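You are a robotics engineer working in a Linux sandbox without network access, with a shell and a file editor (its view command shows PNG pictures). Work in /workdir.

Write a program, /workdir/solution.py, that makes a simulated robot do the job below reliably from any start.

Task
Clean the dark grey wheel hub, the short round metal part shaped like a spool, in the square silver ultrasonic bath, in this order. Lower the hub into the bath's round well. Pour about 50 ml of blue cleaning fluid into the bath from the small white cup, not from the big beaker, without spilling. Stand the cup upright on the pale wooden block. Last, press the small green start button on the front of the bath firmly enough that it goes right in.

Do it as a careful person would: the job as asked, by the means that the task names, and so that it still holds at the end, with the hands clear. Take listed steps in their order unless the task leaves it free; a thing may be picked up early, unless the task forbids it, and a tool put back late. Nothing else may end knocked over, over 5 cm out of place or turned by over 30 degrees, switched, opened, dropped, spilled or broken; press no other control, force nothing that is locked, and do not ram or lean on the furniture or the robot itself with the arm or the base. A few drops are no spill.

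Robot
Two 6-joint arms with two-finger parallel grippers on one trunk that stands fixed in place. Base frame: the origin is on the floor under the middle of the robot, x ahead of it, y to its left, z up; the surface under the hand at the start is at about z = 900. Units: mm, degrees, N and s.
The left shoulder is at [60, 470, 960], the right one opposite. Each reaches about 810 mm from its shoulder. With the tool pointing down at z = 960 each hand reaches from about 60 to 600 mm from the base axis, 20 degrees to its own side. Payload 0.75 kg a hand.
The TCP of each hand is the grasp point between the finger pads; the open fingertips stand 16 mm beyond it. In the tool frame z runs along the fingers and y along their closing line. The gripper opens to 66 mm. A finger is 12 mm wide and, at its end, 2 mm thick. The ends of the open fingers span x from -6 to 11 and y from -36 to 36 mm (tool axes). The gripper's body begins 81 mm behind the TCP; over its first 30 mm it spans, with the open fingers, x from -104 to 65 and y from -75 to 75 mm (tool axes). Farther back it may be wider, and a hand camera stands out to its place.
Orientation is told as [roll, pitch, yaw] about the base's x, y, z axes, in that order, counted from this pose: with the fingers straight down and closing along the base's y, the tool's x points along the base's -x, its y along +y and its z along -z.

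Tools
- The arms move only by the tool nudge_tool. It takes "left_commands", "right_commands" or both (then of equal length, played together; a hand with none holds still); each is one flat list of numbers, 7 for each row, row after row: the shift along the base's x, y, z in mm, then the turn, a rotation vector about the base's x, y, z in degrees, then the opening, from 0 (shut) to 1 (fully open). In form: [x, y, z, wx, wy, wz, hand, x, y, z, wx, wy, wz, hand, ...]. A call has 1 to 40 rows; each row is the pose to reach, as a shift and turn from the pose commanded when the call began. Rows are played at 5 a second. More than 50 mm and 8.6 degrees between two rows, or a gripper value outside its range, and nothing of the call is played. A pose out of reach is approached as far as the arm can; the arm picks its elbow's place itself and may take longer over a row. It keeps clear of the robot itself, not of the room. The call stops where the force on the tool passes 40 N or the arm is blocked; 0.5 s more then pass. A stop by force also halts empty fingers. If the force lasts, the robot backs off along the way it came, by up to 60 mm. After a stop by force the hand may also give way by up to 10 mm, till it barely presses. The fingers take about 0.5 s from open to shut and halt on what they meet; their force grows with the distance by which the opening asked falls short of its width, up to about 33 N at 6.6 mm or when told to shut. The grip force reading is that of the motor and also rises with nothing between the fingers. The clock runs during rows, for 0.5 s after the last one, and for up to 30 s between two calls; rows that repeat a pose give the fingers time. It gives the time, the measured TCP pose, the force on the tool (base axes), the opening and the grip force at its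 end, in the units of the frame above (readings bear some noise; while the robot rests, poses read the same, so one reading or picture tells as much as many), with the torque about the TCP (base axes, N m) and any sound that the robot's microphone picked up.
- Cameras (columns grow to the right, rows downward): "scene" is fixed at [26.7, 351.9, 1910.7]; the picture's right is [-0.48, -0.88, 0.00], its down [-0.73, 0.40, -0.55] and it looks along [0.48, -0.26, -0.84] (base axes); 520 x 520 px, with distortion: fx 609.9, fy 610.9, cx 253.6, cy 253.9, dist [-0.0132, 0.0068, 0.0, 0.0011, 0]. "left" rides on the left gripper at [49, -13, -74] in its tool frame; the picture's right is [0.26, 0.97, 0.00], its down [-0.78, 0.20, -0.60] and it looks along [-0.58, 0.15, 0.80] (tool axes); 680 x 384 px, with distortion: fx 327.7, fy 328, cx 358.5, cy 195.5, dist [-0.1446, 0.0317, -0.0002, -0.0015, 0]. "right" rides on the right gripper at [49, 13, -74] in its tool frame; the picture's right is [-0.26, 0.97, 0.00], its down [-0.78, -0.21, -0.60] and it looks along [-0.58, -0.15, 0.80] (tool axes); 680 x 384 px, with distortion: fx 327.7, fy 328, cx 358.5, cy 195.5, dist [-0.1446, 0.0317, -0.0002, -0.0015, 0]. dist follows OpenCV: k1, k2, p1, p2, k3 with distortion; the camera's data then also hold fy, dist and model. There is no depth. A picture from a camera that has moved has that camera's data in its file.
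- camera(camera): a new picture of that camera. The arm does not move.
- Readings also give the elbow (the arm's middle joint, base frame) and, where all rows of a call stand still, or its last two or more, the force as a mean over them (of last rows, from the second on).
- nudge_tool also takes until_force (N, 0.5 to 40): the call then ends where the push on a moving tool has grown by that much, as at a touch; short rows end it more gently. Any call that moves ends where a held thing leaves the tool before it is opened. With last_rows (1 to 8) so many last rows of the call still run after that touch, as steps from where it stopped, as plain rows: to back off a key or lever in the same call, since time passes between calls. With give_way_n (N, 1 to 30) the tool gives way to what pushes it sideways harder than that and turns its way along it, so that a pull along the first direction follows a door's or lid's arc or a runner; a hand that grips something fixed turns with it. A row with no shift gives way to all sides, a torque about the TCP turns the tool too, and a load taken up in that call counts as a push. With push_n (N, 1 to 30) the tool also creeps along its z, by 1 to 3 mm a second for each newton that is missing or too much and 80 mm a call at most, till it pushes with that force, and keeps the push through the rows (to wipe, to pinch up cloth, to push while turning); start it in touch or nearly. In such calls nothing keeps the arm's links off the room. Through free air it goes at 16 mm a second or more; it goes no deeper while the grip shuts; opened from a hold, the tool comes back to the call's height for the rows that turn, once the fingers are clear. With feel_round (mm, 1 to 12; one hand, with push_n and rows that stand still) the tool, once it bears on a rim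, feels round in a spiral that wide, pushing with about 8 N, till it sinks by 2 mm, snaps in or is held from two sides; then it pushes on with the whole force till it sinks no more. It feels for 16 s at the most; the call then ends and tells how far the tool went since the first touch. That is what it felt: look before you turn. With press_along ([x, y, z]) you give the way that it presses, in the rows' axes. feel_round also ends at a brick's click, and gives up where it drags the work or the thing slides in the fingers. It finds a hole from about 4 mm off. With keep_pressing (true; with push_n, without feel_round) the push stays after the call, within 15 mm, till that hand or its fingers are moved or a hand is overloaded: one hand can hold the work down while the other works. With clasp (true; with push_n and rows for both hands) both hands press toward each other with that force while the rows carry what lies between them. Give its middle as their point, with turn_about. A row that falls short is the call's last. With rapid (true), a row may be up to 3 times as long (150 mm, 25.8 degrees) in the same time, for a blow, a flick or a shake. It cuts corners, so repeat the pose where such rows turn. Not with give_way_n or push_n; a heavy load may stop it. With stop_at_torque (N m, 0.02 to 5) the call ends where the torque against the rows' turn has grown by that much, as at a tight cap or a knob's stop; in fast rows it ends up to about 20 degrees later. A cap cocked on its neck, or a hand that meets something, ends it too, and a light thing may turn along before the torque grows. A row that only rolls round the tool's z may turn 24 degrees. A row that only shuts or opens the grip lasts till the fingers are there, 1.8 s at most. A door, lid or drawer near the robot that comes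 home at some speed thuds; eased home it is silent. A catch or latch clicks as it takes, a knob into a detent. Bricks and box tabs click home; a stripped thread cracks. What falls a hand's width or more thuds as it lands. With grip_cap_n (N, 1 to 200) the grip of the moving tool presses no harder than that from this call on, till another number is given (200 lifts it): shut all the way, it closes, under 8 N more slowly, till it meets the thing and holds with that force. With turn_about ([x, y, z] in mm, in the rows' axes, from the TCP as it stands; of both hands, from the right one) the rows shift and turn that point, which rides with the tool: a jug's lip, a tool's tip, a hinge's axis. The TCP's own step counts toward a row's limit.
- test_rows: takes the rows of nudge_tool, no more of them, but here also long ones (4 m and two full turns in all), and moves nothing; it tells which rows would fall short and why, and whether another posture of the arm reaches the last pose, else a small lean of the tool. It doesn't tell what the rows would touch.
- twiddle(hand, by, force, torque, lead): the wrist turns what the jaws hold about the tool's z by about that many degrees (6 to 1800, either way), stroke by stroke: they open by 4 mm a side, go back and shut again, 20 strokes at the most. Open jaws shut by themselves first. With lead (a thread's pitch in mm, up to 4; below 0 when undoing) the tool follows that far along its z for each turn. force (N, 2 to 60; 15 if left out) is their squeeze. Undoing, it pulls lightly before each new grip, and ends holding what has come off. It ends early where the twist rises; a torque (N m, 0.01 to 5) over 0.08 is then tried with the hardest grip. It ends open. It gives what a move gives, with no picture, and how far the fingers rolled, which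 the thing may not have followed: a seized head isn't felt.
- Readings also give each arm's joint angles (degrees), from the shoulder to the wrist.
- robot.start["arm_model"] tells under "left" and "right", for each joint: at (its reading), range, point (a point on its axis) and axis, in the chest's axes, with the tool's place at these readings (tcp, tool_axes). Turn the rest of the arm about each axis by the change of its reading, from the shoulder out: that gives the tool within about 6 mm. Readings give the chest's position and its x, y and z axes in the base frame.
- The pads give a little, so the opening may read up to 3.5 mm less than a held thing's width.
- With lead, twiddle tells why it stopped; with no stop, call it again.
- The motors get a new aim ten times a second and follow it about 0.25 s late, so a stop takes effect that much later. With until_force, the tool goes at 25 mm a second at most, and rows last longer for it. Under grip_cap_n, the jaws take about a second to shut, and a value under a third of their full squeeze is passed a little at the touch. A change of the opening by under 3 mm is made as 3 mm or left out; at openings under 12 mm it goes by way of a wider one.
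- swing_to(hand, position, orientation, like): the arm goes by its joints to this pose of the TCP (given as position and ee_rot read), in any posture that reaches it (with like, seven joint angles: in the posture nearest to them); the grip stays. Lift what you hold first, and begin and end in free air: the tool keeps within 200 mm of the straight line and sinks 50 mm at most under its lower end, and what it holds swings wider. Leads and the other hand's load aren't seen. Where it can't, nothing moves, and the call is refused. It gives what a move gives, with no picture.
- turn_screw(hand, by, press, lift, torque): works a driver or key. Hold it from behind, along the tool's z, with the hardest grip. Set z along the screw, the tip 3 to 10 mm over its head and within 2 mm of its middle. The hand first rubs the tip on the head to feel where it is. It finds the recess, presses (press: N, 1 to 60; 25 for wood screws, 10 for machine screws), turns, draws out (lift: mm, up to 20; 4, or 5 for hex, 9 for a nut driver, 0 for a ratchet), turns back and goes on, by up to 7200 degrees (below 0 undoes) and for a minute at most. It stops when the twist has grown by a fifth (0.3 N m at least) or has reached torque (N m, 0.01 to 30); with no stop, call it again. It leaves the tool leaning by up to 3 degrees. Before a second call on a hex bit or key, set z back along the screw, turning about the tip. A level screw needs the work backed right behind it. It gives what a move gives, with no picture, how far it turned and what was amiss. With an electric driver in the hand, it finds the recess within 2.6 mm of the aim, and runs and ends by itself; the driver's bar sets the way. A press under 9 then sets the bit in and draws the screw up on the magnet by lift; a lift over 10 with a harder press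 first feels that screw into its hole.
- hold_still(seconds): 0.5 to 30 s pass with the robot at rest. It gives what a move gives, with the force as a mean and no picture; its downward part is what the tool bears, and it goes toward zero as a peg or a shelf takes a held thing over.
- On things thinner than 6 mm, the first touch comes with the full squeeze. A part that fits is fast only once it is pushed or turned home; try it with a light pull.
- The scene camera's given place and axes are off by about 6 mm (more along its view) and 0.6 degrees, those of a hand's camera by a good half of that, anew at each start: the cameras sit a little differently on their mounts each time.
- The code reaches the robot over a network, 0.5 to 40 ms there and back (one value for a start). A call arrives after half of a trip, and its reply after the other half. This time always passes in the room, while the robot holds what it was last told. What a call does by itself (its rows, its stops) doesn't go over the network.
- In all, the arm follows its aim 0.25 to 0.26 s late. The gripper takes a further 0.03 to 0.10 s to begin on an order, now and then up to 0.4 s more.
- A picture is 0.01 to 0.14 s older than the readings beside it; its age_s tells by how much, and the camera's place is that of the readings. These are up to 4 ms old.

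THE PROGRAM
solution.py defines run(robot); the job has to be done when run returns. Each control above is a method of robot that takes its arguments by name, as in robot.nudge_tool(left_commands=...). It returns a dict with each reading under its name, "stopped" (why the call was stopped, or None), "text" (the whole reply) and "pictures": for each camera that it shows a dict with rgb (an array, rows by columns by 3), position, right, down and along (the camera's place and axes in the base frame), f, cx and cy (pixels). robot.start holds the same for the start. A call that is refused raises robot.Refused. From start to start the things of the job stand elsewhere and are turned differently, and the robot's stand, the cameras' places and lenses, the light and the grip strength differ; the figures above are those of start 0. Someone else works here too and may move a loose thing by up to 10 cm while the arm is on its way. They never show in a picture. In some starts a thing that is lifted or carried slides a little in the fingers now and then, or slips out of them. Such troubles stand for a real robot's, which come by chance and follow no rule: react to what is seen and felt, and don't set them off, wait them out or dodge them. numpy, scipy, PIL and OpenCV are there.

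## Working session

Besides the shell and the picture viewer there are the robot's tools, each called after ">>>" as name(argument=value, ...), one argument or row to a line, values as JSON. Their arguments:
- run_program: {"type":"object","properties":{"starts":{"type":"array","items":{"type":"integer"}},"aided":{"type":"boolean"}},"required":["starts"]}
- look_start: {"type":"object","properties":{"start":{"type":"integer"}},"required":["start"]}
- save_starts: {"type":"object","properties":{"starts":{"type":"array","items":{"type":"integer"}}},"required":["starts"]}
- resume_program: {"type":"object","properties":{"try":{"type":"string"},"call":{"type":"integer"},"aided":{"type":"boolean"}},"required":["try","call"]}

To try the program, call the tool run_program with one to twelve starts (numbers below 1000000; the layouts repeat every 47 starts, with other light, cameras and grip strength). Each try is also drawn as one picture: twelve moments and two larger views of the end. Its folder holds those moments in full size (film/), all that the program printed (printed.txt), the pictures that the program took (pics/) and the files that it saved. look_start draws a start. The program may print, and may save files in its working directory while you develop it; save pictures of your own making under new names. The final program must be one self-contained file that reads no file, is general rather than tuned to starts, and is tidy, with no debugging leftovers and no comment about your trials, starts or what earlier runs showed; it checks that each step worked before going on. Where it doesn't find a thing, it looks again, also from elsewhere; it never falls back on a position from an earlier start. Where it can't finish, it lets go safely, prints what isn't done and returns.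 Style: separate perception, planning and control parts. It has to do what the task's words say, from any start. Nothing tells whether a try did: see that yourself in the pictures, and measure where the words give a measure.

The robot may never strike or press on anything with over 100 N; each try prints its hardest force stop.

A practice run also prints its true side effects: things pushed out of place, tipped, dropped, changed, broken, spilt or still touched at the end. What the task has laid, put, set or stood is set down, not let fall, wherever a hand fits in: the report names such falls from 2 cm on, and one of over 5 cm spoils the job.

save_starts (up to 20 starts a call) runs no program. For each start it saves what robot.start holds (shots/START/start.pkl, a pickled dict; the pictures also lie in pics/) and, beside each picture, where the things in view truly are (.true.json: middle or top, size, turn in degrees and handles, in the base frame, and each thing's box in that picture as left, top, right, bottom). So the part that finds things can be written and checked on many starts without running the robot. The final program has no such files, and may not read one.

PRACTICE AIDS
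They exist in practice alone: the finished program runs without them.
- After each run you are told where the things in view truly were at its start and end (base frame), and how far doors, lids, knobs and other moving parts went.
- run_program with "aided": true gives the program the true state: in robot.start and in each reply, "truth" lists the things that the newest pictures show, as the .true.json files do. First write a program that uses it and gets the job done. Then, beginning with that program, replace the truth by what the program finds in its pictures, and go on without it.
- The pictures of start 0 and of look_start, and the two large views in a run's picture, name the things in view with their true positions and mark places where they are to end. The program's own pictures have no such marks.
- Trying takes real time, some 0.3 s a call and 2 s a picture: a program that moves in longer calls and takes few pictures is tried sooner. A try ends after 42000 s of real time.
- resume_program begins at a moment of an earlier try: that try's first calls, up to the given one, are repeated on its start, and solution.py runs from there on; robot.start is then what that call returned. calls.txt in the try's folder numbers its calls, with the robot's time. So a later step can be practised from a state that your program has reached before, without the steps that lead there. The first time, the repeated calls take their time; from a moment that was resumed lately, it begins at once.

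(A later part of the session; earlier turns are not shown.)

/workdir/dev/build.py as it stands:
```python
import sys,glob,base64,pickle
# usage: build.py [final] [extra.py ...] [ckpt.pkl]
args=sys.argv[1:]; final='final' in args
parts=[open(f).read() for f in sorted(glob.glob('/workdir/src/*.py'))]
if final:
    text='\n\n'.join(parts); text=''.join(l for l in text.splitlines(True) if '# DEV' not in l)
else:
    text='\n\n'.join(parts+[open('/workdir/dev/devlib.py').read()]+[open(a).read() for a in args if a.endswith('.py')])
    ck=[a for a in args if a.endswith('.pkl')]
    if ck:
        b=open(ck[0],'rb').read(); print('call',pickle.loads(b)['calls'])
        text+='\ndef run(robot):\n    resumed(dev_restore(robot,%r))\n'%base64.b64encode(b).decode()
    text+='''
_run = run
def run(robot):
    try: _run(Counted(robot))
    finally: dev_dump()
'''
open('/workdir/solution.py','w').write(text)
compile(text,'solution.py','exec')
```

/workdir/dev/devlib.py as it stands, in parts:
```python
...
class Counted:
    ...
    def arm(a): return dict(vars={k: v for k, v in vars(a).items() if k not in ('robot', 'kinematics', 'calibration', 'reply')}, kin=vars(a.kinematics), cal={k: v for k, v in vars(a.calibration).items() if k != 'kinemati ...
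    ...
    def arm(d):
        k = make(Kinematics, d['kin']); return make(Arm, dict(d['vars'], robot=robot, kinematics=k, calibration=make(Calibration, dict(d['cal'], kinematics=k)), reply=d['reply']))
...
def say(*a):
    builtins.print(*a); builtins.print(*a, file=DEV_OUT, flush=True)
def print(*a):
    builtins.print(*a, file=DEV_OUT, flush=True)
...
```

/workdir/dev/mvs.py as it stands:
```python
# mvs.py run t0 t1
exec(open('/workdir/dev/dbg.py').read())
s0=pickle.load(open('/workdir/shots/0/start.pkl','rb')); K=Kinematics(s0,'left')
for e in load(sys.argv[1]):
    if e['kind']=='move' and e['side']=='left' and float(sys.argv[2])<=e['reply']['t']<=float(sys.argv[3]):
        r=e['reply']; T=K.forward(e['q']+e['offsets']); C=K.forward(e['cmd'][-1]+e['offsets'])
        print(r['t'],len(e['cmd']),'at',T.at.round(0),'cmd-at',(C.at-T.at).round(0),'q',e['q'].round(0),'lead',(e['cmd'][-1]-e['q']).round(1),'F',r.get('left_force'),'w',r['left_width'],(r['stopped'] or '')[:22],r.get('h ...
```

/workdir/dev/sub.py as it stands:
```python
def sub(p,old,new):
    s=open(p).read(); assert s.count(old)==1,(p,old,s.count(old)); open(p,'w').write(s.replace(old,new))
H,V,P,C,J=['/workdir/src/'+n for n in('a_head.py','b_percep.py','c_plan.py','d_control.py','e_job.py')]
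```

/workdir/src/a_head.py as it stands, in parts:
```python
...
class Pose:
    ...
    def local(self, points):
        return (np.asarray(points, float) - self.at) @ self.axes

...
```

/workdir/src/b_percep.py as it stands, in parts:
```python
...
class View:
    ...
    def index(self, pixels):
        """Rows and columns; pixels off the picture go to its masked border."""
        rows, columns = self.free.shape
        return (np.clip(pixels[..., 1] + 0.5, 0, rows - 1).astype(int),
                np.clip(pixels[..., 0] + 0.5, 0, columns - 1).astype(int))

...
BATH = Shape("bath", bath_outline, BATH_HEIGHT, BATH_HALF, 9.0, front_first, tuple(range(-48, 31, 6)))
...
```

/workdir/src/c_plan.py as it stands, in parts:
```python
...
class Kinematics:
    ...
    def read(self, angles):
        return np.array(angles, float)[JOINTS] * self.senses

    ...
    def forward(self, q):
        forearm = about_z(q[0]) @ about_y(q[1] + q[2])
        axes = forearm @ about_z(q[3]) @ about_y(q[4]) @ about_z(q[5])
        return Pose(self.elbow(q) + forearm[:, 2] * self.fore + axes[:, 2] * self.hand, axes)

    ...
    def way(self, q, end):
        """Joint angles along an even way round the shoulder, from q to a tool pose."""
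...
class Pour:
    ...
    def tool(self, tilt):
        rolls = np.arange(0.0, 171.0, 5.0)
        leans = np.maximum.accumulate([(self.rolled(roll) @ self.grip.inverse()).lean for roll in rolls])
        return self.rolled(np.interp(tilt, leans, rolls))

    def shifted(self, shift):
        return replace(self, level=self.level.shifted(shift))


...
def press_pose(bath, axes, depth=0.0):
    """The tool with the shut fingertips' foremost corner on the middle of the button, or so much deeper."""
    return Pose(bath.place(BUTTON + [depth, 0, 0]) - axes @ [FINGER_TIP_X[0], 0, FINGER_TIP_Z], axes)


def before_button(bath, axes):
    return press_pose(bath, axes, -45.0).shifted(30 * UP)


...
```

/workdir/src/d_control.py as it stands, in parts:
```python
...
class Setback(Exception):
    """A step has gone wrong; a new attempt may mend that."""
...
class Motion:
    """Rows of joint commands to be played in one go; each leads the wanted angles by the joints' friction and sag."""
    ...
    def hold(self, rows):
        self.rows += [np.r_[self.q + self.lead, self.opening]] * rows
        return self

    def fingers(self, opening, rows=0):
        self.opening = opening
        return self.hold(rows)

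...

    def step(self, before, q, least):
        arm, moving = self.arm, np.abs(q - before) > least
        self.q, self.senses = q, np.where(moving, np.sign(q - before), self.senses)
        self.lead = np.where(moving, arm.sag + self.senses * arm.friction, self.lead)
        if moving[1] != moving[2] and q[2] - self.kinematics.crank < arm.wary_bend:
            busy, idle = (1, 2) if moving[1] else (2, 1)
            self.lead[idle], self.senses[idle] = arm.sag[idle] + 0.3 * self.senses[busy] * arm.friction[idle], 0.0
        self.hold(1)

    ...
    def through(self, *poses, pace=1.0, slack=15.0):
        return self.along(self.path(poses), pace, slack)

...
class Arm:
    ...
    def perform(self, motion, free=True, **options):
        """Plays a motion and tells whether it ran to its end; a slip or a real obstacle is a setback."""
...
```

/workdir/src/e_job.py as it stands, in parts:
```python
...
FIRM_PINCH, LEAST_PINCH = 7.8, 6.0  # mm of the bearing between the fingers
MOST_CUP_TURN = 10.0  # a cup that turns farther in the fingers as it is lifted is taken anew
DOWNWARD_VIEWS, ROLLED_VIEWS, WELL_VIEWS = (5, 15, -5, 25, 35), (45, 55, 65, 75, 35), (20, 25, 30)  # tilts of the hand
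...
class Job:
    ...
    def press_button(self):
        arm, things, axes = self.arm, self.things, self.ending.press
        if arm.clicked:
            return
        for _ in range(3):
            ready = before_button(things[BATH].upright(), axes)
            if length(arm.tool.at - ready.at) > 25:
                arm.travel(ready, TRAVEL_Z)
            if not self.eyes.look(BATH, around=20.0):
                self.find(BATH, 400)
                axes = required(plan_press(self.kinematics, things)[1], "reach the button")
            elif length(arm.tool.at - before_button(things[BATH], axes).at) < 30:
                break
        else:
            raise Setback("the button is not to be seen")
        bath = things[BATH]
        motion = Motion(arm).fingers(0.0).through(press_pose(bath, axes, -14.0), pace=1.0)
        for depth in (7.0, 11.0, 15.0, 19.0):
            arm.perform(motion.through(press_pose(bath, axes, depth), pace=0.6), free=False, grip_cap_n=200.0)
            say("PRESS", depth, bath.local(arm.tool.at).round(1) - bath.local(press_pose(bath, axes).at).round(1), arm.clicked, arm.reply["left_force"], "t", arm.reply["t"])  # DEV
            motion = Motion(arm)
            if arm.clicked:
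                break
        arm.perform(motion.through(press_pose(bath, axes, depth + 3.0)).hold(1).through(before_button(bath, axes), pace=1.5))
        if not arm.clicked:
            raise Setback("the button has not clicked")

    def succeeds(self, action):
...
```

```bash
cd /workdir && grep -n -B14 -A22 "SETBACK 93.8" runs/028_start39/out.txt | cut -c1-190; tail -8 runs/028_start31/out.txt | cut -c1-190; python3 dev/mvs.py 28.31 170 180; ls runs/028_start31/film; cat dev/gap.py
```

```text
57- p26 left hub  at [505.3 186.1 899.5] lean 0.5 sup 0.86 view 0.84 true [500.0, 171.0, 922.0] err [ 5. 15. -0.]
58-     offsets [-0.   0.1 -0.1  4.5  0.3  0.4] now [505.8 185.8 899.8] 0.3 doubt [ 0.2  0.1  0.2  0.3  0.4 20. ]
59-  off [-0.7  0.6  0.9] pinch 7.560975609756097
60- p27 left hub  at [505.7 185.9 899.4] lean 0.3 sup 0.83 view 0.84 true [500.0, 171.0, 922.0] err [ 6. 15. -1.]
61-     offsets [-0.   0.1 -0.1  4.5  0.2  0.4] now [506.  185.7 899.7] 0.2 doubt [ 0.2  0.1  0.1  0.3  0.4 20. ]
62-  off [0.5 0.3 0.9] pinch 8.292682926829269
63-width 30.8 24.8
64- p28 left hub held at [503.3 189.  921.8] lean 1.1 sup 0.88 view 0.79 true [497.0, 174.0, 943.0] err [ 6. 15.  1.]
65-     grip [-2.6  1.6 63.7] tilt 35.0 width 30.8 t 89.7 pinch 8.536585365853659
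66-  low way [array([505., 193., 985.])]
67- p29 left hub held at [510.3 189.6 923.9] lean 0.7 sup 0.87 view 0.79 true [504.0, 176.0, 946.0] err [ 6. 14.  2.]
68-     grip [-2.6  1.5 63.7] tilt 34.8 width 30.8 t 90.9 pinch 8.536585365853659
69-  !! 93.0 {'stopped': 'stopped in row 3 (left hand): the held thing left the tool; the commanded pose is now the measured one'}
70-Setback: stopped in row 3 (left hand): the held thing left the tool; the commanded pose is now the measured one
71:SETBACK 93.8 stopped in row 3 (left hand): the held thing left the tool; the commanded pose is now the measured one
72- p30 left hub  at [557.5 208.  962.2] lean 4.3 sup 0.33 view 0.90 true [521.0, 166.0, 922.0] err [37. 42. 62.]
73- p31 left hub  at [678.3 286.9 967.9] lean 1.0 sup 0.26 view 1.00 true [521.0, 166.0, 922.0] err [157. 121.  68.]
74- p32 left bath  at [684.2 273.6 899.3] lean 0.0 sup 0.90 view 0.84 true [679.0, 258.0, 970.0] err [ 5. 16. -1.]
75-     offsets [-0.   0.1 -0.1  4.3  0.3  0.8] now [684.4 273.6 899.6] 0.0 doubt [0.3 0.4 0.3 0.2 0.1 0.2]
76- p33 right bath note at [667.8 254.7 874.1] lean 3.2 sup 0.82 view 1.00 true [679.0, 258.0, 970.0] err [-11.  -3. -26.]
77- p34 scene hub  at [520.8 175.9 900. ] lean 0.0 sup 0.71 view 1.00 true [521.0, 166.0, 922.0] err [-0. 10. -0.]
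78- p35 left hub  at [527.3 179.3 900.7] lean 0.6 sup 0.79 view 1.00 true [521.0, 166.0, 922.0] err [ 6. 13.  1.]
79-     offsets [-0.   0.1 -0.1  4.3  0.6  0.8] now [526.  180.4 900.1] 0.3 doubt [ 0.5  0.2  0.8  0.6  0.5 20. ]
80- p36 left cup  at [348.7  71.2 900. ] lean 0.1 sup 0.08 view 0.14 true [308.0, 80.0, 935.0] err [41. -9.  0.]
81- p37 left cup  at [314.6  91.1 902. ] lean 1.7 sup 0.80 view 1.00 true [308.0, 80.0, 935.0] err [ 7. 11.  2.]
82-  fluid 76.28285503541615
83-     offsets [-0.   0.   0.1  4.5 -0.4  0.7] now [318.7  86.8 903. ] 0.8 doubt [ 0.6  0.5  0.9  0.6  0.6 19.9]
84- p38 left hub  at [531.3 178.5 900.7] lean 1.3 sup 0.82 view 1.00 true [521.0, 166.0, 922.0] err [10. 13.  1.]
85-     offsets [-0.   0.   0.1  4.5  0.4  0.7] now [527.2 181.1 899.4] 0.5 doubt [ 0.5  0.2  0.8  0.6  0.5 19.9]
86- p39 left hub  at [527.4 182.7 898.9] lean 0.9 sup 0.87 view 0.76 true [521.0, 166.0, 922.0] err [ 6. 17. -1.]
87-     offsets [-0.  -0.  -0.   4.2  0.7  0.1] now [525.7 182.2 899.2] 0.3 doubt [ 0.5  0.1  0.5  0.5  0.5 20. ]
88- p40 left hub  at [525.5 183.1 900.3] lean 0.5 sup 0.84 view 0.78 true [521.0, 166.0, 922.0] err [ 4. 17.  0.]
89-     offsets [ 0.   0.   0.   4.1  0.5 -0. ] now [526.  182.3 900.2] 0.3 doubt [ 0.2  0.1  0.2  0.4  0.5 20. ]
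90- p41 left hub  at [526.1 181.  899.4] lean 0.7 sup 0.82 view 0.84 true [521.0, 166.0, 922.0] err [ 5. 15. -1.]
91-     offsets [0.  0.  0.  4.3 0.3 0.1] now [526.9 180.7 899.8] 0.4 doubt [ 0.2  0.1  0.1  0.3  0.4 20. ]
92-  off [1.8 0.1 0.8] pinch 8.536585365853659
93-width 31.2 25.0
 p58 right block search at [310.2 -50.  899.7] lean 0.1 sup 0.64 view 0.90 true [316.0, -45.0, 917.0] err [-6. -5. -0.]
  lower 10.0 [-1.  -1.6  0.3] 166.3
 p59 right cup stands at [306.9 -52.5 935.2] lean 1.4 sup 0.72 view 1.00 true [314.0, -47.0, 969.0] err [-7. -6.  1.]
 p60 left bath  at [573.2 165.2 897.8] lean 1.9 sup 0.91 view 0.83 true [575.0, 166.0, 970.0] err [-2. -1. -2.]
     offsets [ 0.  -0.1 -0.2 -1.6  1.  -2.9] now [575.3 167.  901.6] 1.1 doubt [1.  0.7 1.2 0.2 0.7 0.6]
PRESS 7.0 [ 0.7 -2.8 -2.1] True [-13.5, 13.1, 0.4] t 175.2
The hub is in the bath, the fluid poured, the cup on the block and the bath started.
DONE t 176.9
173.4 22 at [408.  82. 977.] cmd-at [ 1. -0.  2.] q [-64.  18. 101.  71.  48. -98.] lead [ 0.1 -0.1  0.1  0.5 -0.1 -0.4] F [1.8, -3.3, 5.5] w 65.9  
175.2 6 at [459.  87. 943.] cmd-at [9. 1. 9.] q [-57.  24.  98.  74.  41. -97.] lead [ 0.9 -0.2 -1.1 -0.  -0.4  0.3] F [-13.5, 13.1, 0.4] w 0.0  click
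176.9 6 at [413.  83. 973.] cmd-at [-1.  2. 20.] q [-63.  18. 100.  70.  47. -96.] lead [-0.1 -2.4  0.3  0.4  0.3 -0.1] F [9.6, -14.7, -4.2] w 0.0  
00_0s.png
01_16s.png
02_28s.png
03_45s.png
04_57s.png
05_75s.png
06_85s.png
07_103s.png
08_117s.png
09_138s.png
10_155s.png
11_177s.png
# gap.py run t0 t1 : least gaps of hand/cup to the bath along commanded rows
exec(open('/workdir/dev/dbg.py').read())
s0=pickle.load(open('/workdir/shots/0/start.pkl','rb')); K=Kinematics(s0,'left'); bath=None; grip=None
for e in load(sys.argv[1]):
    if e['kind']=='pic':
        for f in e['fits']:
            if f[0]=='bath' and e['camera']=='left': bath=Pose(f[1],f[2])
            if f[5]=='held': grip=(f[0],Pose(f[1],f[2]).inverse()@Pose(*e['tool']))
    if e['kind']=='move' and e['side']=='left' and float(sys.argv[2])<=e['reply']['t']<=float(sys.argv[3]):
        print(e['reply']['t'],'sag',e['sag'].round(1))
        for c in list(e['cmd'])+[e['q']+e['sag']]:
            T=K.forward(c-e['sag']+e['offsets']); h=hand_points(T,e['reply']['left_width']); g=gaps(BATH,bath,h); b=(T@grip[1].inverse()).place(CUP_BODY if grip[0]=='cup' else HUB_BODY)
            print('  ',c.round(1),bath.local(T.at).round(0),'hand gap %.0f'%g.min(),T.local(h[g.argmin()]).round(0),'load gap %.0f'%gaps(BATH,bath,b).min())
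```

View /workdir/runs/028_start31/film.png

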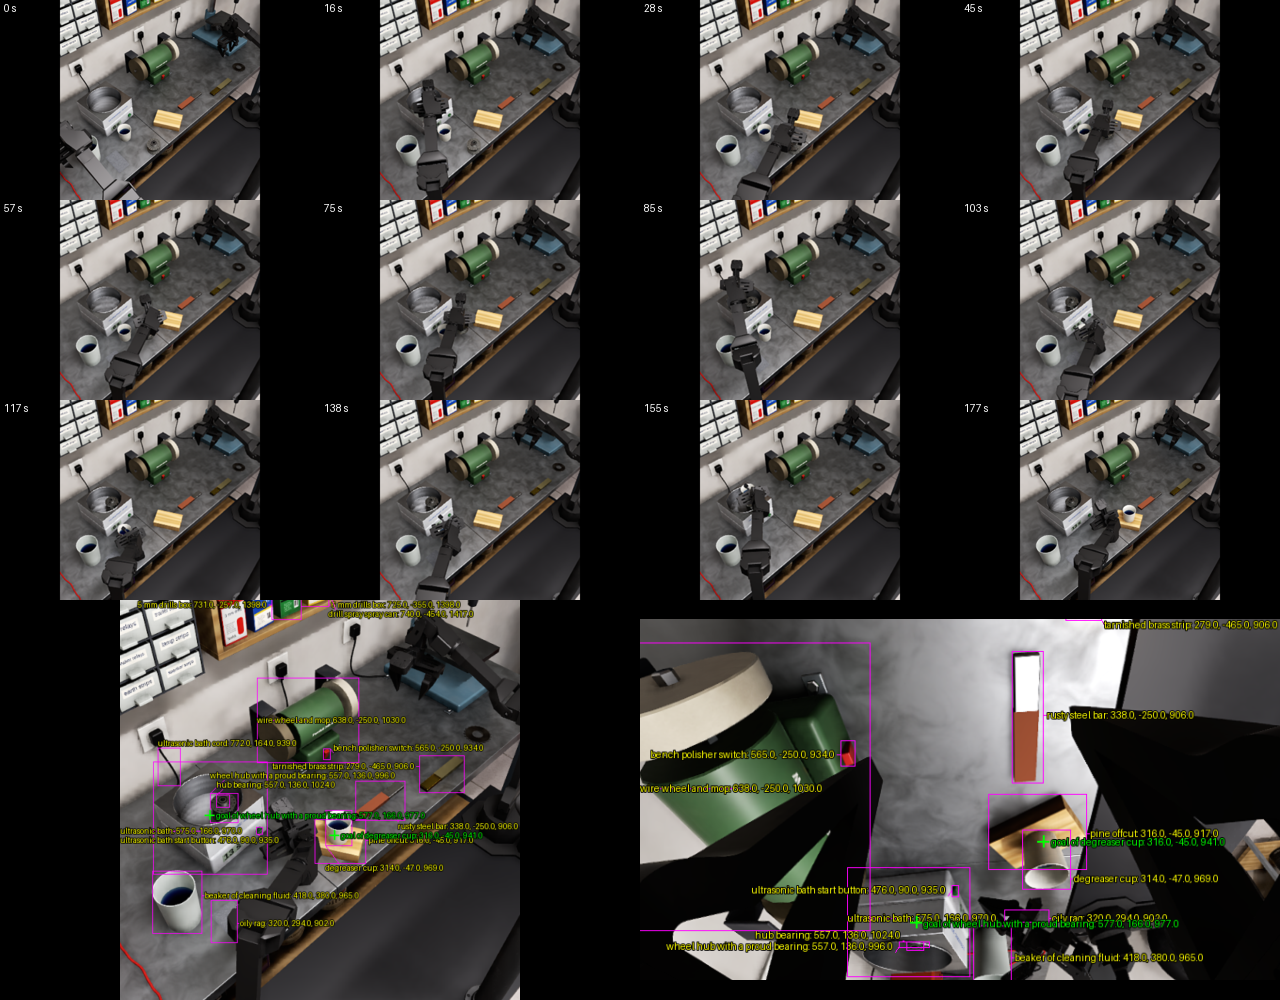

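```bash
cd /workdir && tail -4 runs/028_start31/calls.txt && cat > solution.py <<'E'
import numpy as np
def run(robot):
    def show(tag):
        r = robot.camera(camera="left"); r2 = robot.camera(camera="right")
        T = {t['name']: t for t in (r.get('truth') or []) + (r2.get('truth') or [])}
        b = T.get('ultrasonic bath start button', {})
        print(tag, r['left_position'] if 'left_position' in r else '', {k: v for k, v in b.items() if k not in ('name', 'box', 'size')}, T.get('ultrasonic bath', {}).get('centre'))
    show('0')
    for k in range(4):
        r = robot.nudge_tool(left_commands=[3.0, 0.3, 0, 0, 0, 0, 0] * 2)
        print(r['left_position'], r['left_force'], r.get('heard'), r['stopped'])
        show(str(k + 1))
E
```

```text
147 173.4 s camera
148 173.5 s camera
149 175.2 s nudge_tool
150 176.9 s nudge_tool
```

>>> resume_program(
  try="028_start31",
  call=149,
  aided=true,
)

```text
start 31: the program ran to its end; ended at 179 s after 14 calls; force stops 0; side effects: sonic bath start is still touched; picture: runs/029_start31/film.png
truly, at the start (base frame, mm): wheel hub with a proud bearing middle [249.0, 124.0, 922.0], turned -178.0 degrees; ultrasonic bath middle [575.0, 166.0, 970.0], turned -84.0 degrees; degreaser cup middle [402.0, 183.0, 935.0], turned 168.0 degrees; pine offcut middle [316.0, -45.0, 917.0], turned 31.0 degrees; ultrasonic bath start button middle [476.0, 90.0, 935.0], slid to -0.0 (shut 0.0, open 4.0); beaker of cleaning fluid middle [418.0, 380.0, 965.0], turned 90.0 degrees; tarnished brass strip middle [279.0, -465.0, 906.0], turned 90.0 degrees; red charger lead middle [401.0, 565.0, 908.0]; red charger clip middle [438.0, 610.0, 946.0], turned 90.0 degrees; oily rag middle [320.0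, 294.0, 902.0], its own corners [[375.0, 267.0, 901.0], [373.0, 267.0, 903.0], [265.0, 269.0, 903.0], [266.0, 269.0, 901.0]], 72% lying open; rusty steel bar middle [338.0, -250.0, 906.0], turned -90.0 degrees; greasy sprocket middle [310.0, -700.0, 901.0], turned 90.0 degrees; car charger dial middle [597.0, 608.0, 975.0], turned to 0.0 degrees (shut 0.0, open 140.0); black charger lead middle [401.0, 735.0, 908.0]; hub bearing middle [249.0, 124.0, 950.0], slid to 0.0 (shut 0.0, open 9.0); bench polisher switch middle [565.0, -250.0, 934.0], turned to -14.0 degrees (shut -14.0, open 14.0)
truly, at the end (base frame, mm): wheel hub with a proud bearing middle [561.0, 136.0, 996.0], turned 169.0 degrees; ultrasonic bath middle [578.0, 166.0, 970.0], turned -83.0 degrees; degreaser cup middle [314.0, -47.0, 969.0], turned 137.0 degrees; pine offcut middle [316.0, -45.0, 917.0], turned 30.0 degrees; ultrasonic bath start button middle [485.0, 90.0, 935.0], slid to 4.0 (shut 0.0, open 4.0); hub bearing middle [561.0, 136.0, 1024.0], slid to 0.0 (shut 0.0, open 9.0); oily rag middle [320.0, 294.0, 902.0], its own corners [[375.0, 267.0, 901.0], [373.0, 267.0, 903.0], [265.0, 269.0, 903.0], [266.0, 269.0, 901.0]], 72% lying open; beaker of cleaning fluid middle [418.0, 380.0, 965.0], turned 90.0 degrees; tarnished brass strip middle [279.0, -465.0, 906.0], turned 90.0 degrees; ultrasonic bath cord middle [774.0, 166.0, 939.0]; rusty steel bar middle [338.0, -250.0, 906.0], turned -90.0 degrees; wire wheel and mop middle [638.0, -250.0, 1030.0], turned to 0.0 degrees (shut 0.0, open 360.0); bench polisher switch middle [565.0, -250.0, 934.0], turned to -14.0 degrees (shut -14.0, open 14.0); 6 mm drills box middle [725.0, -355.0, 1398.0], turned -97.0 degrees; ultrasonic bath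 plug middle [837.0, 150.0, 1080.0], turned -90.0 degrees; drill spray spray can middle [740.0, -454.0, 1417.0], turned -134.0 degrees
truly, parts that move: ultrasonic bath start button slides from 0 (shut) to 4 (open) mm: -0 at the start, -0 to 4 on the way, 4 at the end; car charger dial turns from 0 (shut) to 140 (open) degrees: 0 at the start, 0 to 0 on the way, 0 at the end; hub bearing slides from 0 (shut) to 9 (open) mm: 0 at the start, 0 to 0 on the way, 0 at the end; bench polisher switch turns from -14 (shut) to 14 (open) degrees: -14 at the start, -14 to -14 on the way, -14 at the end; wire wheel and mop turns from 0 (shut) to 360 (open) degrees: 0 at the start, 0 to 0 on the way, 0 at the end; earth strips drawer slides from 0 (shut) to 115 (open) mm: 0 at the start, 0 to 0 on the way, 0 at the end; speaker strips drawer slides from 0 (shut) to 115 (open) mm: 0 at the start, 0 to 0 on the way, 0 at the end; bell strips drawer slides from 0 (shut) to 115 (open) mm: 0 at the start, 0 to 0 on the way, 0 at the end
0  {'centre': [479.0, 91.0, 935.0], 'handles': [[474.0, 90.0, 935.0]], 'moves': 'slides', 'axis': [0.99, 0.1, 0.0], 'now': 3.2, 'shut_open': [0.0, 4.0]} [575.0, 166.0, 970.0]
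[460.4, 81.5, 943.2] [-15.3, 14.3, 1.2] None None
1  {'centre': [480.0, 91.0, 935.0], 'handles': [[475.0, 90.0, 935.0]], 'moves': 'slides', 'axis': [0.99, 0.1, 0.0], 'now': 4.0, 'shut_open': [0.0, 4.0]} [575.0, 166.0, 970.0]
[460.8, 80.3, 942.0] [-17.3, 12.6, 1.2] None None
2  {'centre': [480.0, 91.0, 935.0], 'handles': [[475.0, 90.0, 935.0]], 'moves': 'slides', 'axis': [0.99, 0.1, 0.0], 'now': 4.0, 'shut_open': [0.0, 4.0]} [575.0, 166.0, 970.0]
[463.1, 79.4, 942.6] [-19.3, 11.6, 1.1] None None
3  {'centre': [482.0, 90.0, 935.0], 'handles': [[477.0, 90.0, 935.0]], 'moves': 'slides', 'axis': [0.99, 0.11, 0.0], 'now': 4.0, 'shut_open': [0.0, 4.0]} [576.0, 166.0, 970.0]
[465.9, 79.3, 941.8] [-20.0, 11.9, 1.4] None None
4  {'centre': [485.0, 90.0, 935.0], 'handles': [[480.0, 89.0, 935.0]], 'moves': 'slides', 'axis': [0.99, 0.12, 0.0], 'now': 4.0, 'shut_open': [0.0, 4.0]} [578.0, 166.0, 970.0]
```

```bash
cd /workdir && python3 - <<'E'
exec(open('dev/sub.py').read())
sub(C,'''    def step(self, before, q, least):
''','''    def push(self, shift):
        """Shifts the command further into what the tool touches."""
        command = self.q + self.lead
        self.lead = self.kinematics.way(command, self.kinematics.forward(command).shifted(shift))[-1] - self.q
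        return self.hold(2)

    def step(self, before, q, least):
''')
s=open(J).read(); a=s.index("        bath = things[BATH]\n        motion = Motion(arm).fingers(0.0)"); b=s.index('            raise Setback("the button has not clicked")')
s=s[:a]+'''        bath = things[BATH]
        further = PRESS_STEP * bath.axes[:, 0]
        motion = Motion(arm).fingers(0.0).through(press_pose(bath, axes, -14.0))
        arm.perform(motion.through(press_pose(bath, axes, PRESS_DEPTH), pace=0.6), free=False, grip_cap_n=200.0)
        for _ in range(3):
            say("PRESS", _, bath.local(arm.tool.at).round(1) - bath.local(press_pose(bath, axes).at).round(1), arm.clicked, arm.reply["left_force"], "t", arm.reply["t"])  # DEV
            if arm.clicked:
                break
            arm.perform(Motion(arm).push(further), free=False)
        arm.perform(Motion(arm).push(further).through(before_button(bath, axes), pace=1.5))
        if not arm.clicked:
'''+s[b:]
open(J,'w').write(s)
sub(J,"MOST_CUP_TURN = 10.0  #","PRESS_DEPTH, PRESS_STEP = 7.0, 4.0  # the button clicks early; one step more takes it right in\nMOST_CUP_TURN = 10.0  #")
E
sed -n '1,250p' src/c_plan.py
```

```text
# ----------------------------------------------------------------------------
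# Planning: the arm's kinematics
# ----------------------------------------------------------------------------

JOINTS = [0, 1, 3, 4, 5, 6]  # the six of the seven told joints that move
LEAST_BEND, EASY_BEND = 7.0, 50.0  # of the elbow
SLACK_BEND = 24.0  # below it, some degrees of the elbow hardly change the reach
TRAVEL_SLACK = 100.0


def aim(heading, tilt, rolled=False):
    """Tool axes that point outward by tilt from straight down; rolled puts the camera on top."""
    return about_z(heading) @ about_y(-tilt) @ TOOL_DOWN @ about_z(180.0 * rolled)


def resampled(path, marks, wanted):
    return np.stack([np.interp(wanted, marks, angles) for angles in np.transpose(path)], 1)


class Kinematics:
    """A waist, two links in a vertical plane and a three-axis wrist that stays bent one way."""

    def __init__(self, start, side):
        model = start["arm_model"][side]
        shoulder, elbow, wrist = (np.array(model["point"][k], float) for k in (1, 3, 5))
        self.shoulder = np.array(start["chest position"], float) + shoulder
        self.upper, self.fore = length(elbow - shoulder), length(wrist - elbow)
        self.hand = length(np.array(model["tcp"]) - wrist)
        sense = float(np.sign(model["axis"][0][2]))
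        self.senses = np.array([sense, 1, 1, sense, 1, sense])
        outward = (elbow - shoulder) @ about_z(sense * model["at"][0])[:, 0]
        self.crank = math.degrees(math.atan2(outward, elbow[2] - shoulder[2])) - model["at"][1]
        self.limits = np.array(model["range"], float)[JOINTS]
        self.limits[2, 0], self.limits[4, 0] = self.crank, 0.0

    def read(self, angles):
        return np.array(angles, float)[JOINTS] * self.senses

    def elbow(self, q):
        return self.shoulder + (about_z(q[0]) @ about_y(q[1] + self.crank))[:, 2] * self.upper

    def forward(self, q):
        forearm = about_z(q[0]) @ about_y(q[1] + q[2])
        axes = forearm @ about_z(q[3]) @ about_y(q[4]) @ about_z(q[5])
        return Pose(self.elbow(q) + forearm[:, 2] * self.fore + axes[:, 2] * self.hand, axes)

    def inverse(self, pose):
        """The joint angles for a tool pose; a pose too far off gives the stretched arm."""
        wrist = pose.at - pose.axes[:, 2] * self.hand - self.shoulder
        cosine = (wrist @ wrist - self.upper ** 2 - self.fore ** 2) / (2 * self.upper * self.fore)
        bend = max(math.acos(np.clip(cosine, -1, 1)), math.radians(LEAST_BEND))
        rise = (math.atan2(length(wrist[:2]), wrist[2])
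                - math.atan2(self.fore * math.sin(bend), self.upper + self.fore * math.cos(bend)))
        return self.pointing([bearing_of(wrist), math.degrees(rise) - self.crank, math.degrees(bend) + self.crank], pose.axes)

    def pointing(self, q, axes):
        """The joint angles that keep waist, shoulder and elbow of q and give the tool these axes."""
        rest = (about_z(q[0]) @ about_y(q[1] + q[2])).T @ axes
        return np.r_[q[:3], bearing_of(rest[:, 2]), math.degrees(math.acos(np.clip(rest[2, 2], -1, 1))),
                     bearing_of([-rest[2, 0], rest[2, 1]])]

    def with_elbow(self, q, elbow):
        """The joint angles with another elbow that, near full reach, give almost the same tool pose."""
        return self.pointing([q[0], q[1] - (elbow - q[2]) / 2, elbow], self.forward(q).axes)

    def bend(self, pose):
        return self.inverse(pose)[2] - self.crank

    def spare(self, pose):
        """By how many degrees the joints stay off their ends, the stretched arm and the straight wrist."""
        q = self.inverse(pose)
        return float(min((q - self.limits[:, 0] - [6, 4, 11, 7, 14, 7]).min(), (self.limits[:, 1] - 7 - q).min()))

    def heading(self, point):
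        return bearing_of(point - self.shoulder)

    def distance(self, point):
        return length((point - self.shoulder)[:2])

    def outward(self, point):
        return about_z(self.heading(point))[:, 0]

    def swung(self, pose, angle):
        return standing(*self.shoulder, angle) @ pose.shifted(-self.shoulder)

    def strides(self, path):
        """How far the tool shifts and turns from each row of joint angles to the next."""
        poses = [self.forward(q) for q in path]
        return np.transpose([(length(b.at - a.at), length(turn_vector(b.axes @ a.axes.T))) for a, b in zip(poses, poses[1:])])

    def way(self, q, end):
        """Joint angles along an even way round the shoulder, from q to a tool pose."""
        start, last = self.forward(q), self.inverse(end)
        if max(q[2], last[2]) - self.crank < SLACK_BEND and abs(q[2] - last[2]) < 6:
            last = self.with_elbow(last, q[2])
            end = self.forward(last)
        shares = np.linspace(0, 1, 3 + int(np.abs(last - q).max() / 2))[1:]
        swing, roll = self.heading(end.at) - self.heading(start.at), last[5] - q[5]
        end = self.swung(Pose(end.at, end.axes @ about_z(-roll)), -swing)
        six = np.r_[end.at - start.at, turn_vector(end.axes @ start.axes.T)]
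        way = np.array([self.inverse(self.swung(start.nudged(share * six, np.zeros(3)), share * swing)) for share in shares])
        way[:, 5] = q[5] + (way[:, 5] - q[5] + 180) % 360 - 180 + shares * roll
        return list(way)

    def headroom(self, path):
        return min(headroom(self.forward(q).place(HAND_BODY)) for q in path)

    def arches(self, path, slack):
        """Legs that keep above a path, by at most slack mm, with shoulder and elbow rising and then sinking together."""
        shares = np.linspace(0, 1, 7)
        for apex in (0.0, 1.0, 0.5) if slack < TRAVEL_SLACK else (0.5, 0.0, 1.0):
            even = resampled(path, np.linspace(0, 1, len(path)), np.r_[apex * shares, apex + (1 - apex) * shares[1:]])
            top, halves = even[:, 1:3].min(0), (even[:7, 1:3], even[:5:-1, 1:3])
            rising, sinking = (np.minimum(np.minimum.accumulate(half), half[0] + shares[:, None] * (top - half[0])) for half in halves)
            arch = np.vstack([rising, sinking[-2::-1]])
            if (np.radians(even[:, 1:3] - arch) @ [self.upper + self.fore, self.fore]).max() <= slack:
                arch = np.array([self.pointing(np.r_[q[0], angles], self.forward(q).axes) for q, angles in zip(even, arch)])
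                arch[:, 5] = even[:, 5] + (arch[:, 5] - even[:, 5] + 180) % 360 - 180
                if self.headroom(arch) > min(self.headroom(even) - 8, 28.0):
                    return [arch[:7], arch[6:]]
        even = resampled(path, np.linspace(0, 1, len(path)), np.linspace(0, 1, 13))
        return self.arches(even[:7], slack) + self.arches(even[6:], slack)

    def legs(self, path, slack, least_bend):
        """Splits a path so that near full reach shoulder and elbow never turn against each other.

        If they do, their friction reads as a force large enough to stop the arm.
        """
        steps, legs, end = np.diff(path, axis=0), [path[:1]], 0
        for stretched, run in itertools.groupby(np.minimum(path[1:, 2], path[:-1, 2]) < least_bend + self.crank):
            start, end = end, end + len(list(run))
            opposed = start + np.flatnonzero(stretched * steps[start:end, 1] * steps[start:end, 2] < 0)
            parts = [path[start:end + 1]]
            if len(opposed):
                parts = self.arches(path[opposed[0]:opposed[-1] + 2], slack)
                parts[0] = np.vstack([path[start:opposed[0]], parts[0]])
                parts[-1] = np.vstack([parts[-1], path[opposed[-1] + 2:end + 1]])
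            legs[-1:] = [np.vstack([legs[-1], parts[0][1:]]), *parts[1:]]
        return [leg for leg in legs if np.ptp(leg, axis=0).max() > 0.15] or [path]

    def pitched(self, pose, pivot, angle):
        return pose.nudged(np.r_[0, 0, 0, np.cross(self.outward(pivot), UP) * angle], pose.local(pivot))

    def leaned(self, pose, pivot, most):
        """The pose, pitched up about a point by the least angle that brings it in reach; None if none does."""
        tipped = (self.pitched(pose, pivot, angle) for angle in range(most + 1))
        return next((pose for pose in tipped if self.spare(pose) > 0), None)

    def carried(self, pose, pivot, shift):
        """The pose with a point of it shifted; near full reach it pitches about that point, so that the elbow keeps its bend."""
        bend, pose, pivot, angle = min(self.bend(pose), EASY_BEND), pose.shifted(shift), pivot + shift, -25.0
        if bend == EASY_BEND <= self.bend(pose):
            return pose
        for step in 30.0 / 2 ** np.arange(11):
            angle += step * (self.bend(self.pitched(pose, pivot, angle + step)) < bend)
        return self.pitched(pose, pivot, angle)


class Calibration:
    """How far the joints truly stand from their readings, learnt from what is seen to be level."""
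    DOUBT = np.array([0.2, 0.7, 1.0, 2.0, 2.5, 2.5])

    def __init__(self, kinematics):
        self.kinematics, self.offsets, self.covariance = kinematics, np.zeros(6), np.diag(self.DOUBT ** 2)
        self.last = np.zeros(6)

    def learn(self, q, seen, height, noise):
        """A Kalman step for a level thing at a known height; seen is its pose in the tool's frame."""
        def faults(offsets):
            pose = self.kinematics.forward(q + offsets) @ seen
            return np.r_[np.degrees(pose.axes[:2, 2]), pose.at[2] - height]

        self.covariance += np.diag(self.DOUBT ** 2) * 0.2 * min(np.abs(q - self.last).sum() / 150, 1.0)
        slopes = np.stack([(faults(self.offsets + 0.1 * step) - faults(self.offsets)) / 0.1 for step in np.eye(6)], 1)
        fault, expected = faults(self.offsets), slopes @ self.covariance @ slopes.T + np.diag(noise) ** 2
        surprise = fault @ np.linalg.solve(expected, fault)
        gain = self.covariance @ slopes.T @ np.linalg.inv(expected) * min(1.0, 12.0 / max(surprise, 1e-6))
        self.offsets = self.offsets - gain @ fault
        self.covariance -= gain @ slopes @ self.covariance
        self.last = q


# ----------------------------------------------------------------------------
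# Planning: clearance
# ----------------------------------------------------------------------------

CABINET_EDGE = np.array([680.0, 1280.0])  # x and z of the lower front edge of the cabinets over the bench
HAND_BODY = np.vstack([
    lattice((-32, 26), np.linspace(-75, 75, 7), (-78, -120)),  # the fingers' rail
    lattice((-26, 26), (-35, 0, 35), (-150, -185, -220)),  # the wrist
    lattice((50,), (-22, 0, 22), (-62, -82)), lattice((66,), (-22, 0, 22), (-71,)),  # the camera
    [(x, y, z) for x, z in ((-107, -113), (-98, -87), (-80, -78), (-90, -122), (-72, -130)) for y in (-22, 22)]])  # the bracket
HUB_BODY = np.vstack([ring(HUB_RADIUS, z, 0, 16)[:, :3] for z in (0.0, 42.0)])
CUP_BODY = np.vstack([ring(CUP_FOOT_RADIUS, 0.0, 0, 16)[:, :3], ring(CUP_RIM_RADIUS, CUP_HEIGHT, 0, 16)[:, :3]])


def hand_points(tool, opening):
    blade = np.vstack([FINGER_BLADE, (FINGER_BLADE[[0, 1]] + FINGER_BLADE[[6, 5]]) / 2, FINGER_ROOT])
    return tool.place(np.vstack([HAND_BODY, finger_points(blade, 1, opening), finger_points(blade, -1, opening)]))


def arm_points(kinematics, tool, opening):
    wrist, elbow = tool.at - tool.axes[:, 2] * kinematics.hand, kinematics.elbow(kinematics.inverse(tool))
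    forearm = wrist + np.linspace(0, 0.7, 5)[:, None] * (elbow - wrist) - 35 * UP
    sideways = 30 * np.cross(kinematics.outward(wrist), UP)
    return np.vstack([hand_points(tool, opening), forearm + sideways, forearm - sideways])


def gaps(shape, pose, points):
    """How far each point is from a standing thing; below zero inside it."""
    local = pose.upright().local(points)
    radius, above = np.linalg.norm(local[:, :2], axis=1), local[:, 2] - shape.height
    if shape in (BLOCK, BATH):
        beyond = np.abs(local[:, :2]) - (BLOCK_HALF if shape is BLOCK else (-PANEL_X, BATH_HALF))
        beside = np.linalg.norm(np.maximum(beyond, 0), axis=1) + np.minimum(beyond.max(1), 0)
        if shape is BATH:
            beside = np.maximum(beside, WELL_RADIUS - 3 - radius)
    else:
        beside = radius - (BEAKER_RIM_RADIUS if shape is BEAKER else CUP_RIM_RADIUS)
    return np.hypot(np.maximum(beside, 0), np.maximum(above, 0)) + np.minimum(np.maximum(beside, above), 0)


def headroom(points):
    short = CABINET_EDGE - points[:, ::2]
    return (np.linalg.norm(np.maximum(short, 0), axis=1) + np.minimum(short.max(1), 0)).min()


def clearance(points, things, skip=()):
    return min(100.0, headroom(points), *[gaps(shape, pose, points).min() for shape, pose in things.items() if shape not in skip])


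def merit(kinematics, poses, opening, things, skip=()):
    """How good a row of tool poses is: by its clearance, then by its joints' room; None if out of reach."""
    spare = min(kinematics.spare(pose) for pose in poses)
    if spare <= -1:
        return None
    room = clearance(np.vstack([arm_points(kinematics, pose, opening) for pose in poses]), things, skip)
    bend = min(kinematics.bend(pose) for pose in poses)
    return min(room, 15.0) + 0.2 * min(room, 40.0) + 0.3 * min(spare, 12.0) + 0.1 * min(bend, EASY_BEND)


def best_of(options):
    """The plan with the highest merit among (merit, plan) pairs; None if there is none."""
    options = [option for option in options if option[0] is not None]
    return max(options, key=lambda option: option[0])[1] if options else None


# ----------------------------------------------------------------------------
# Planning: hand poses for the steps
# ----------------------------------------------------------------------------
```

```bash
cd /workdir && python3 dev/build.py
```

```text
(no output)
```

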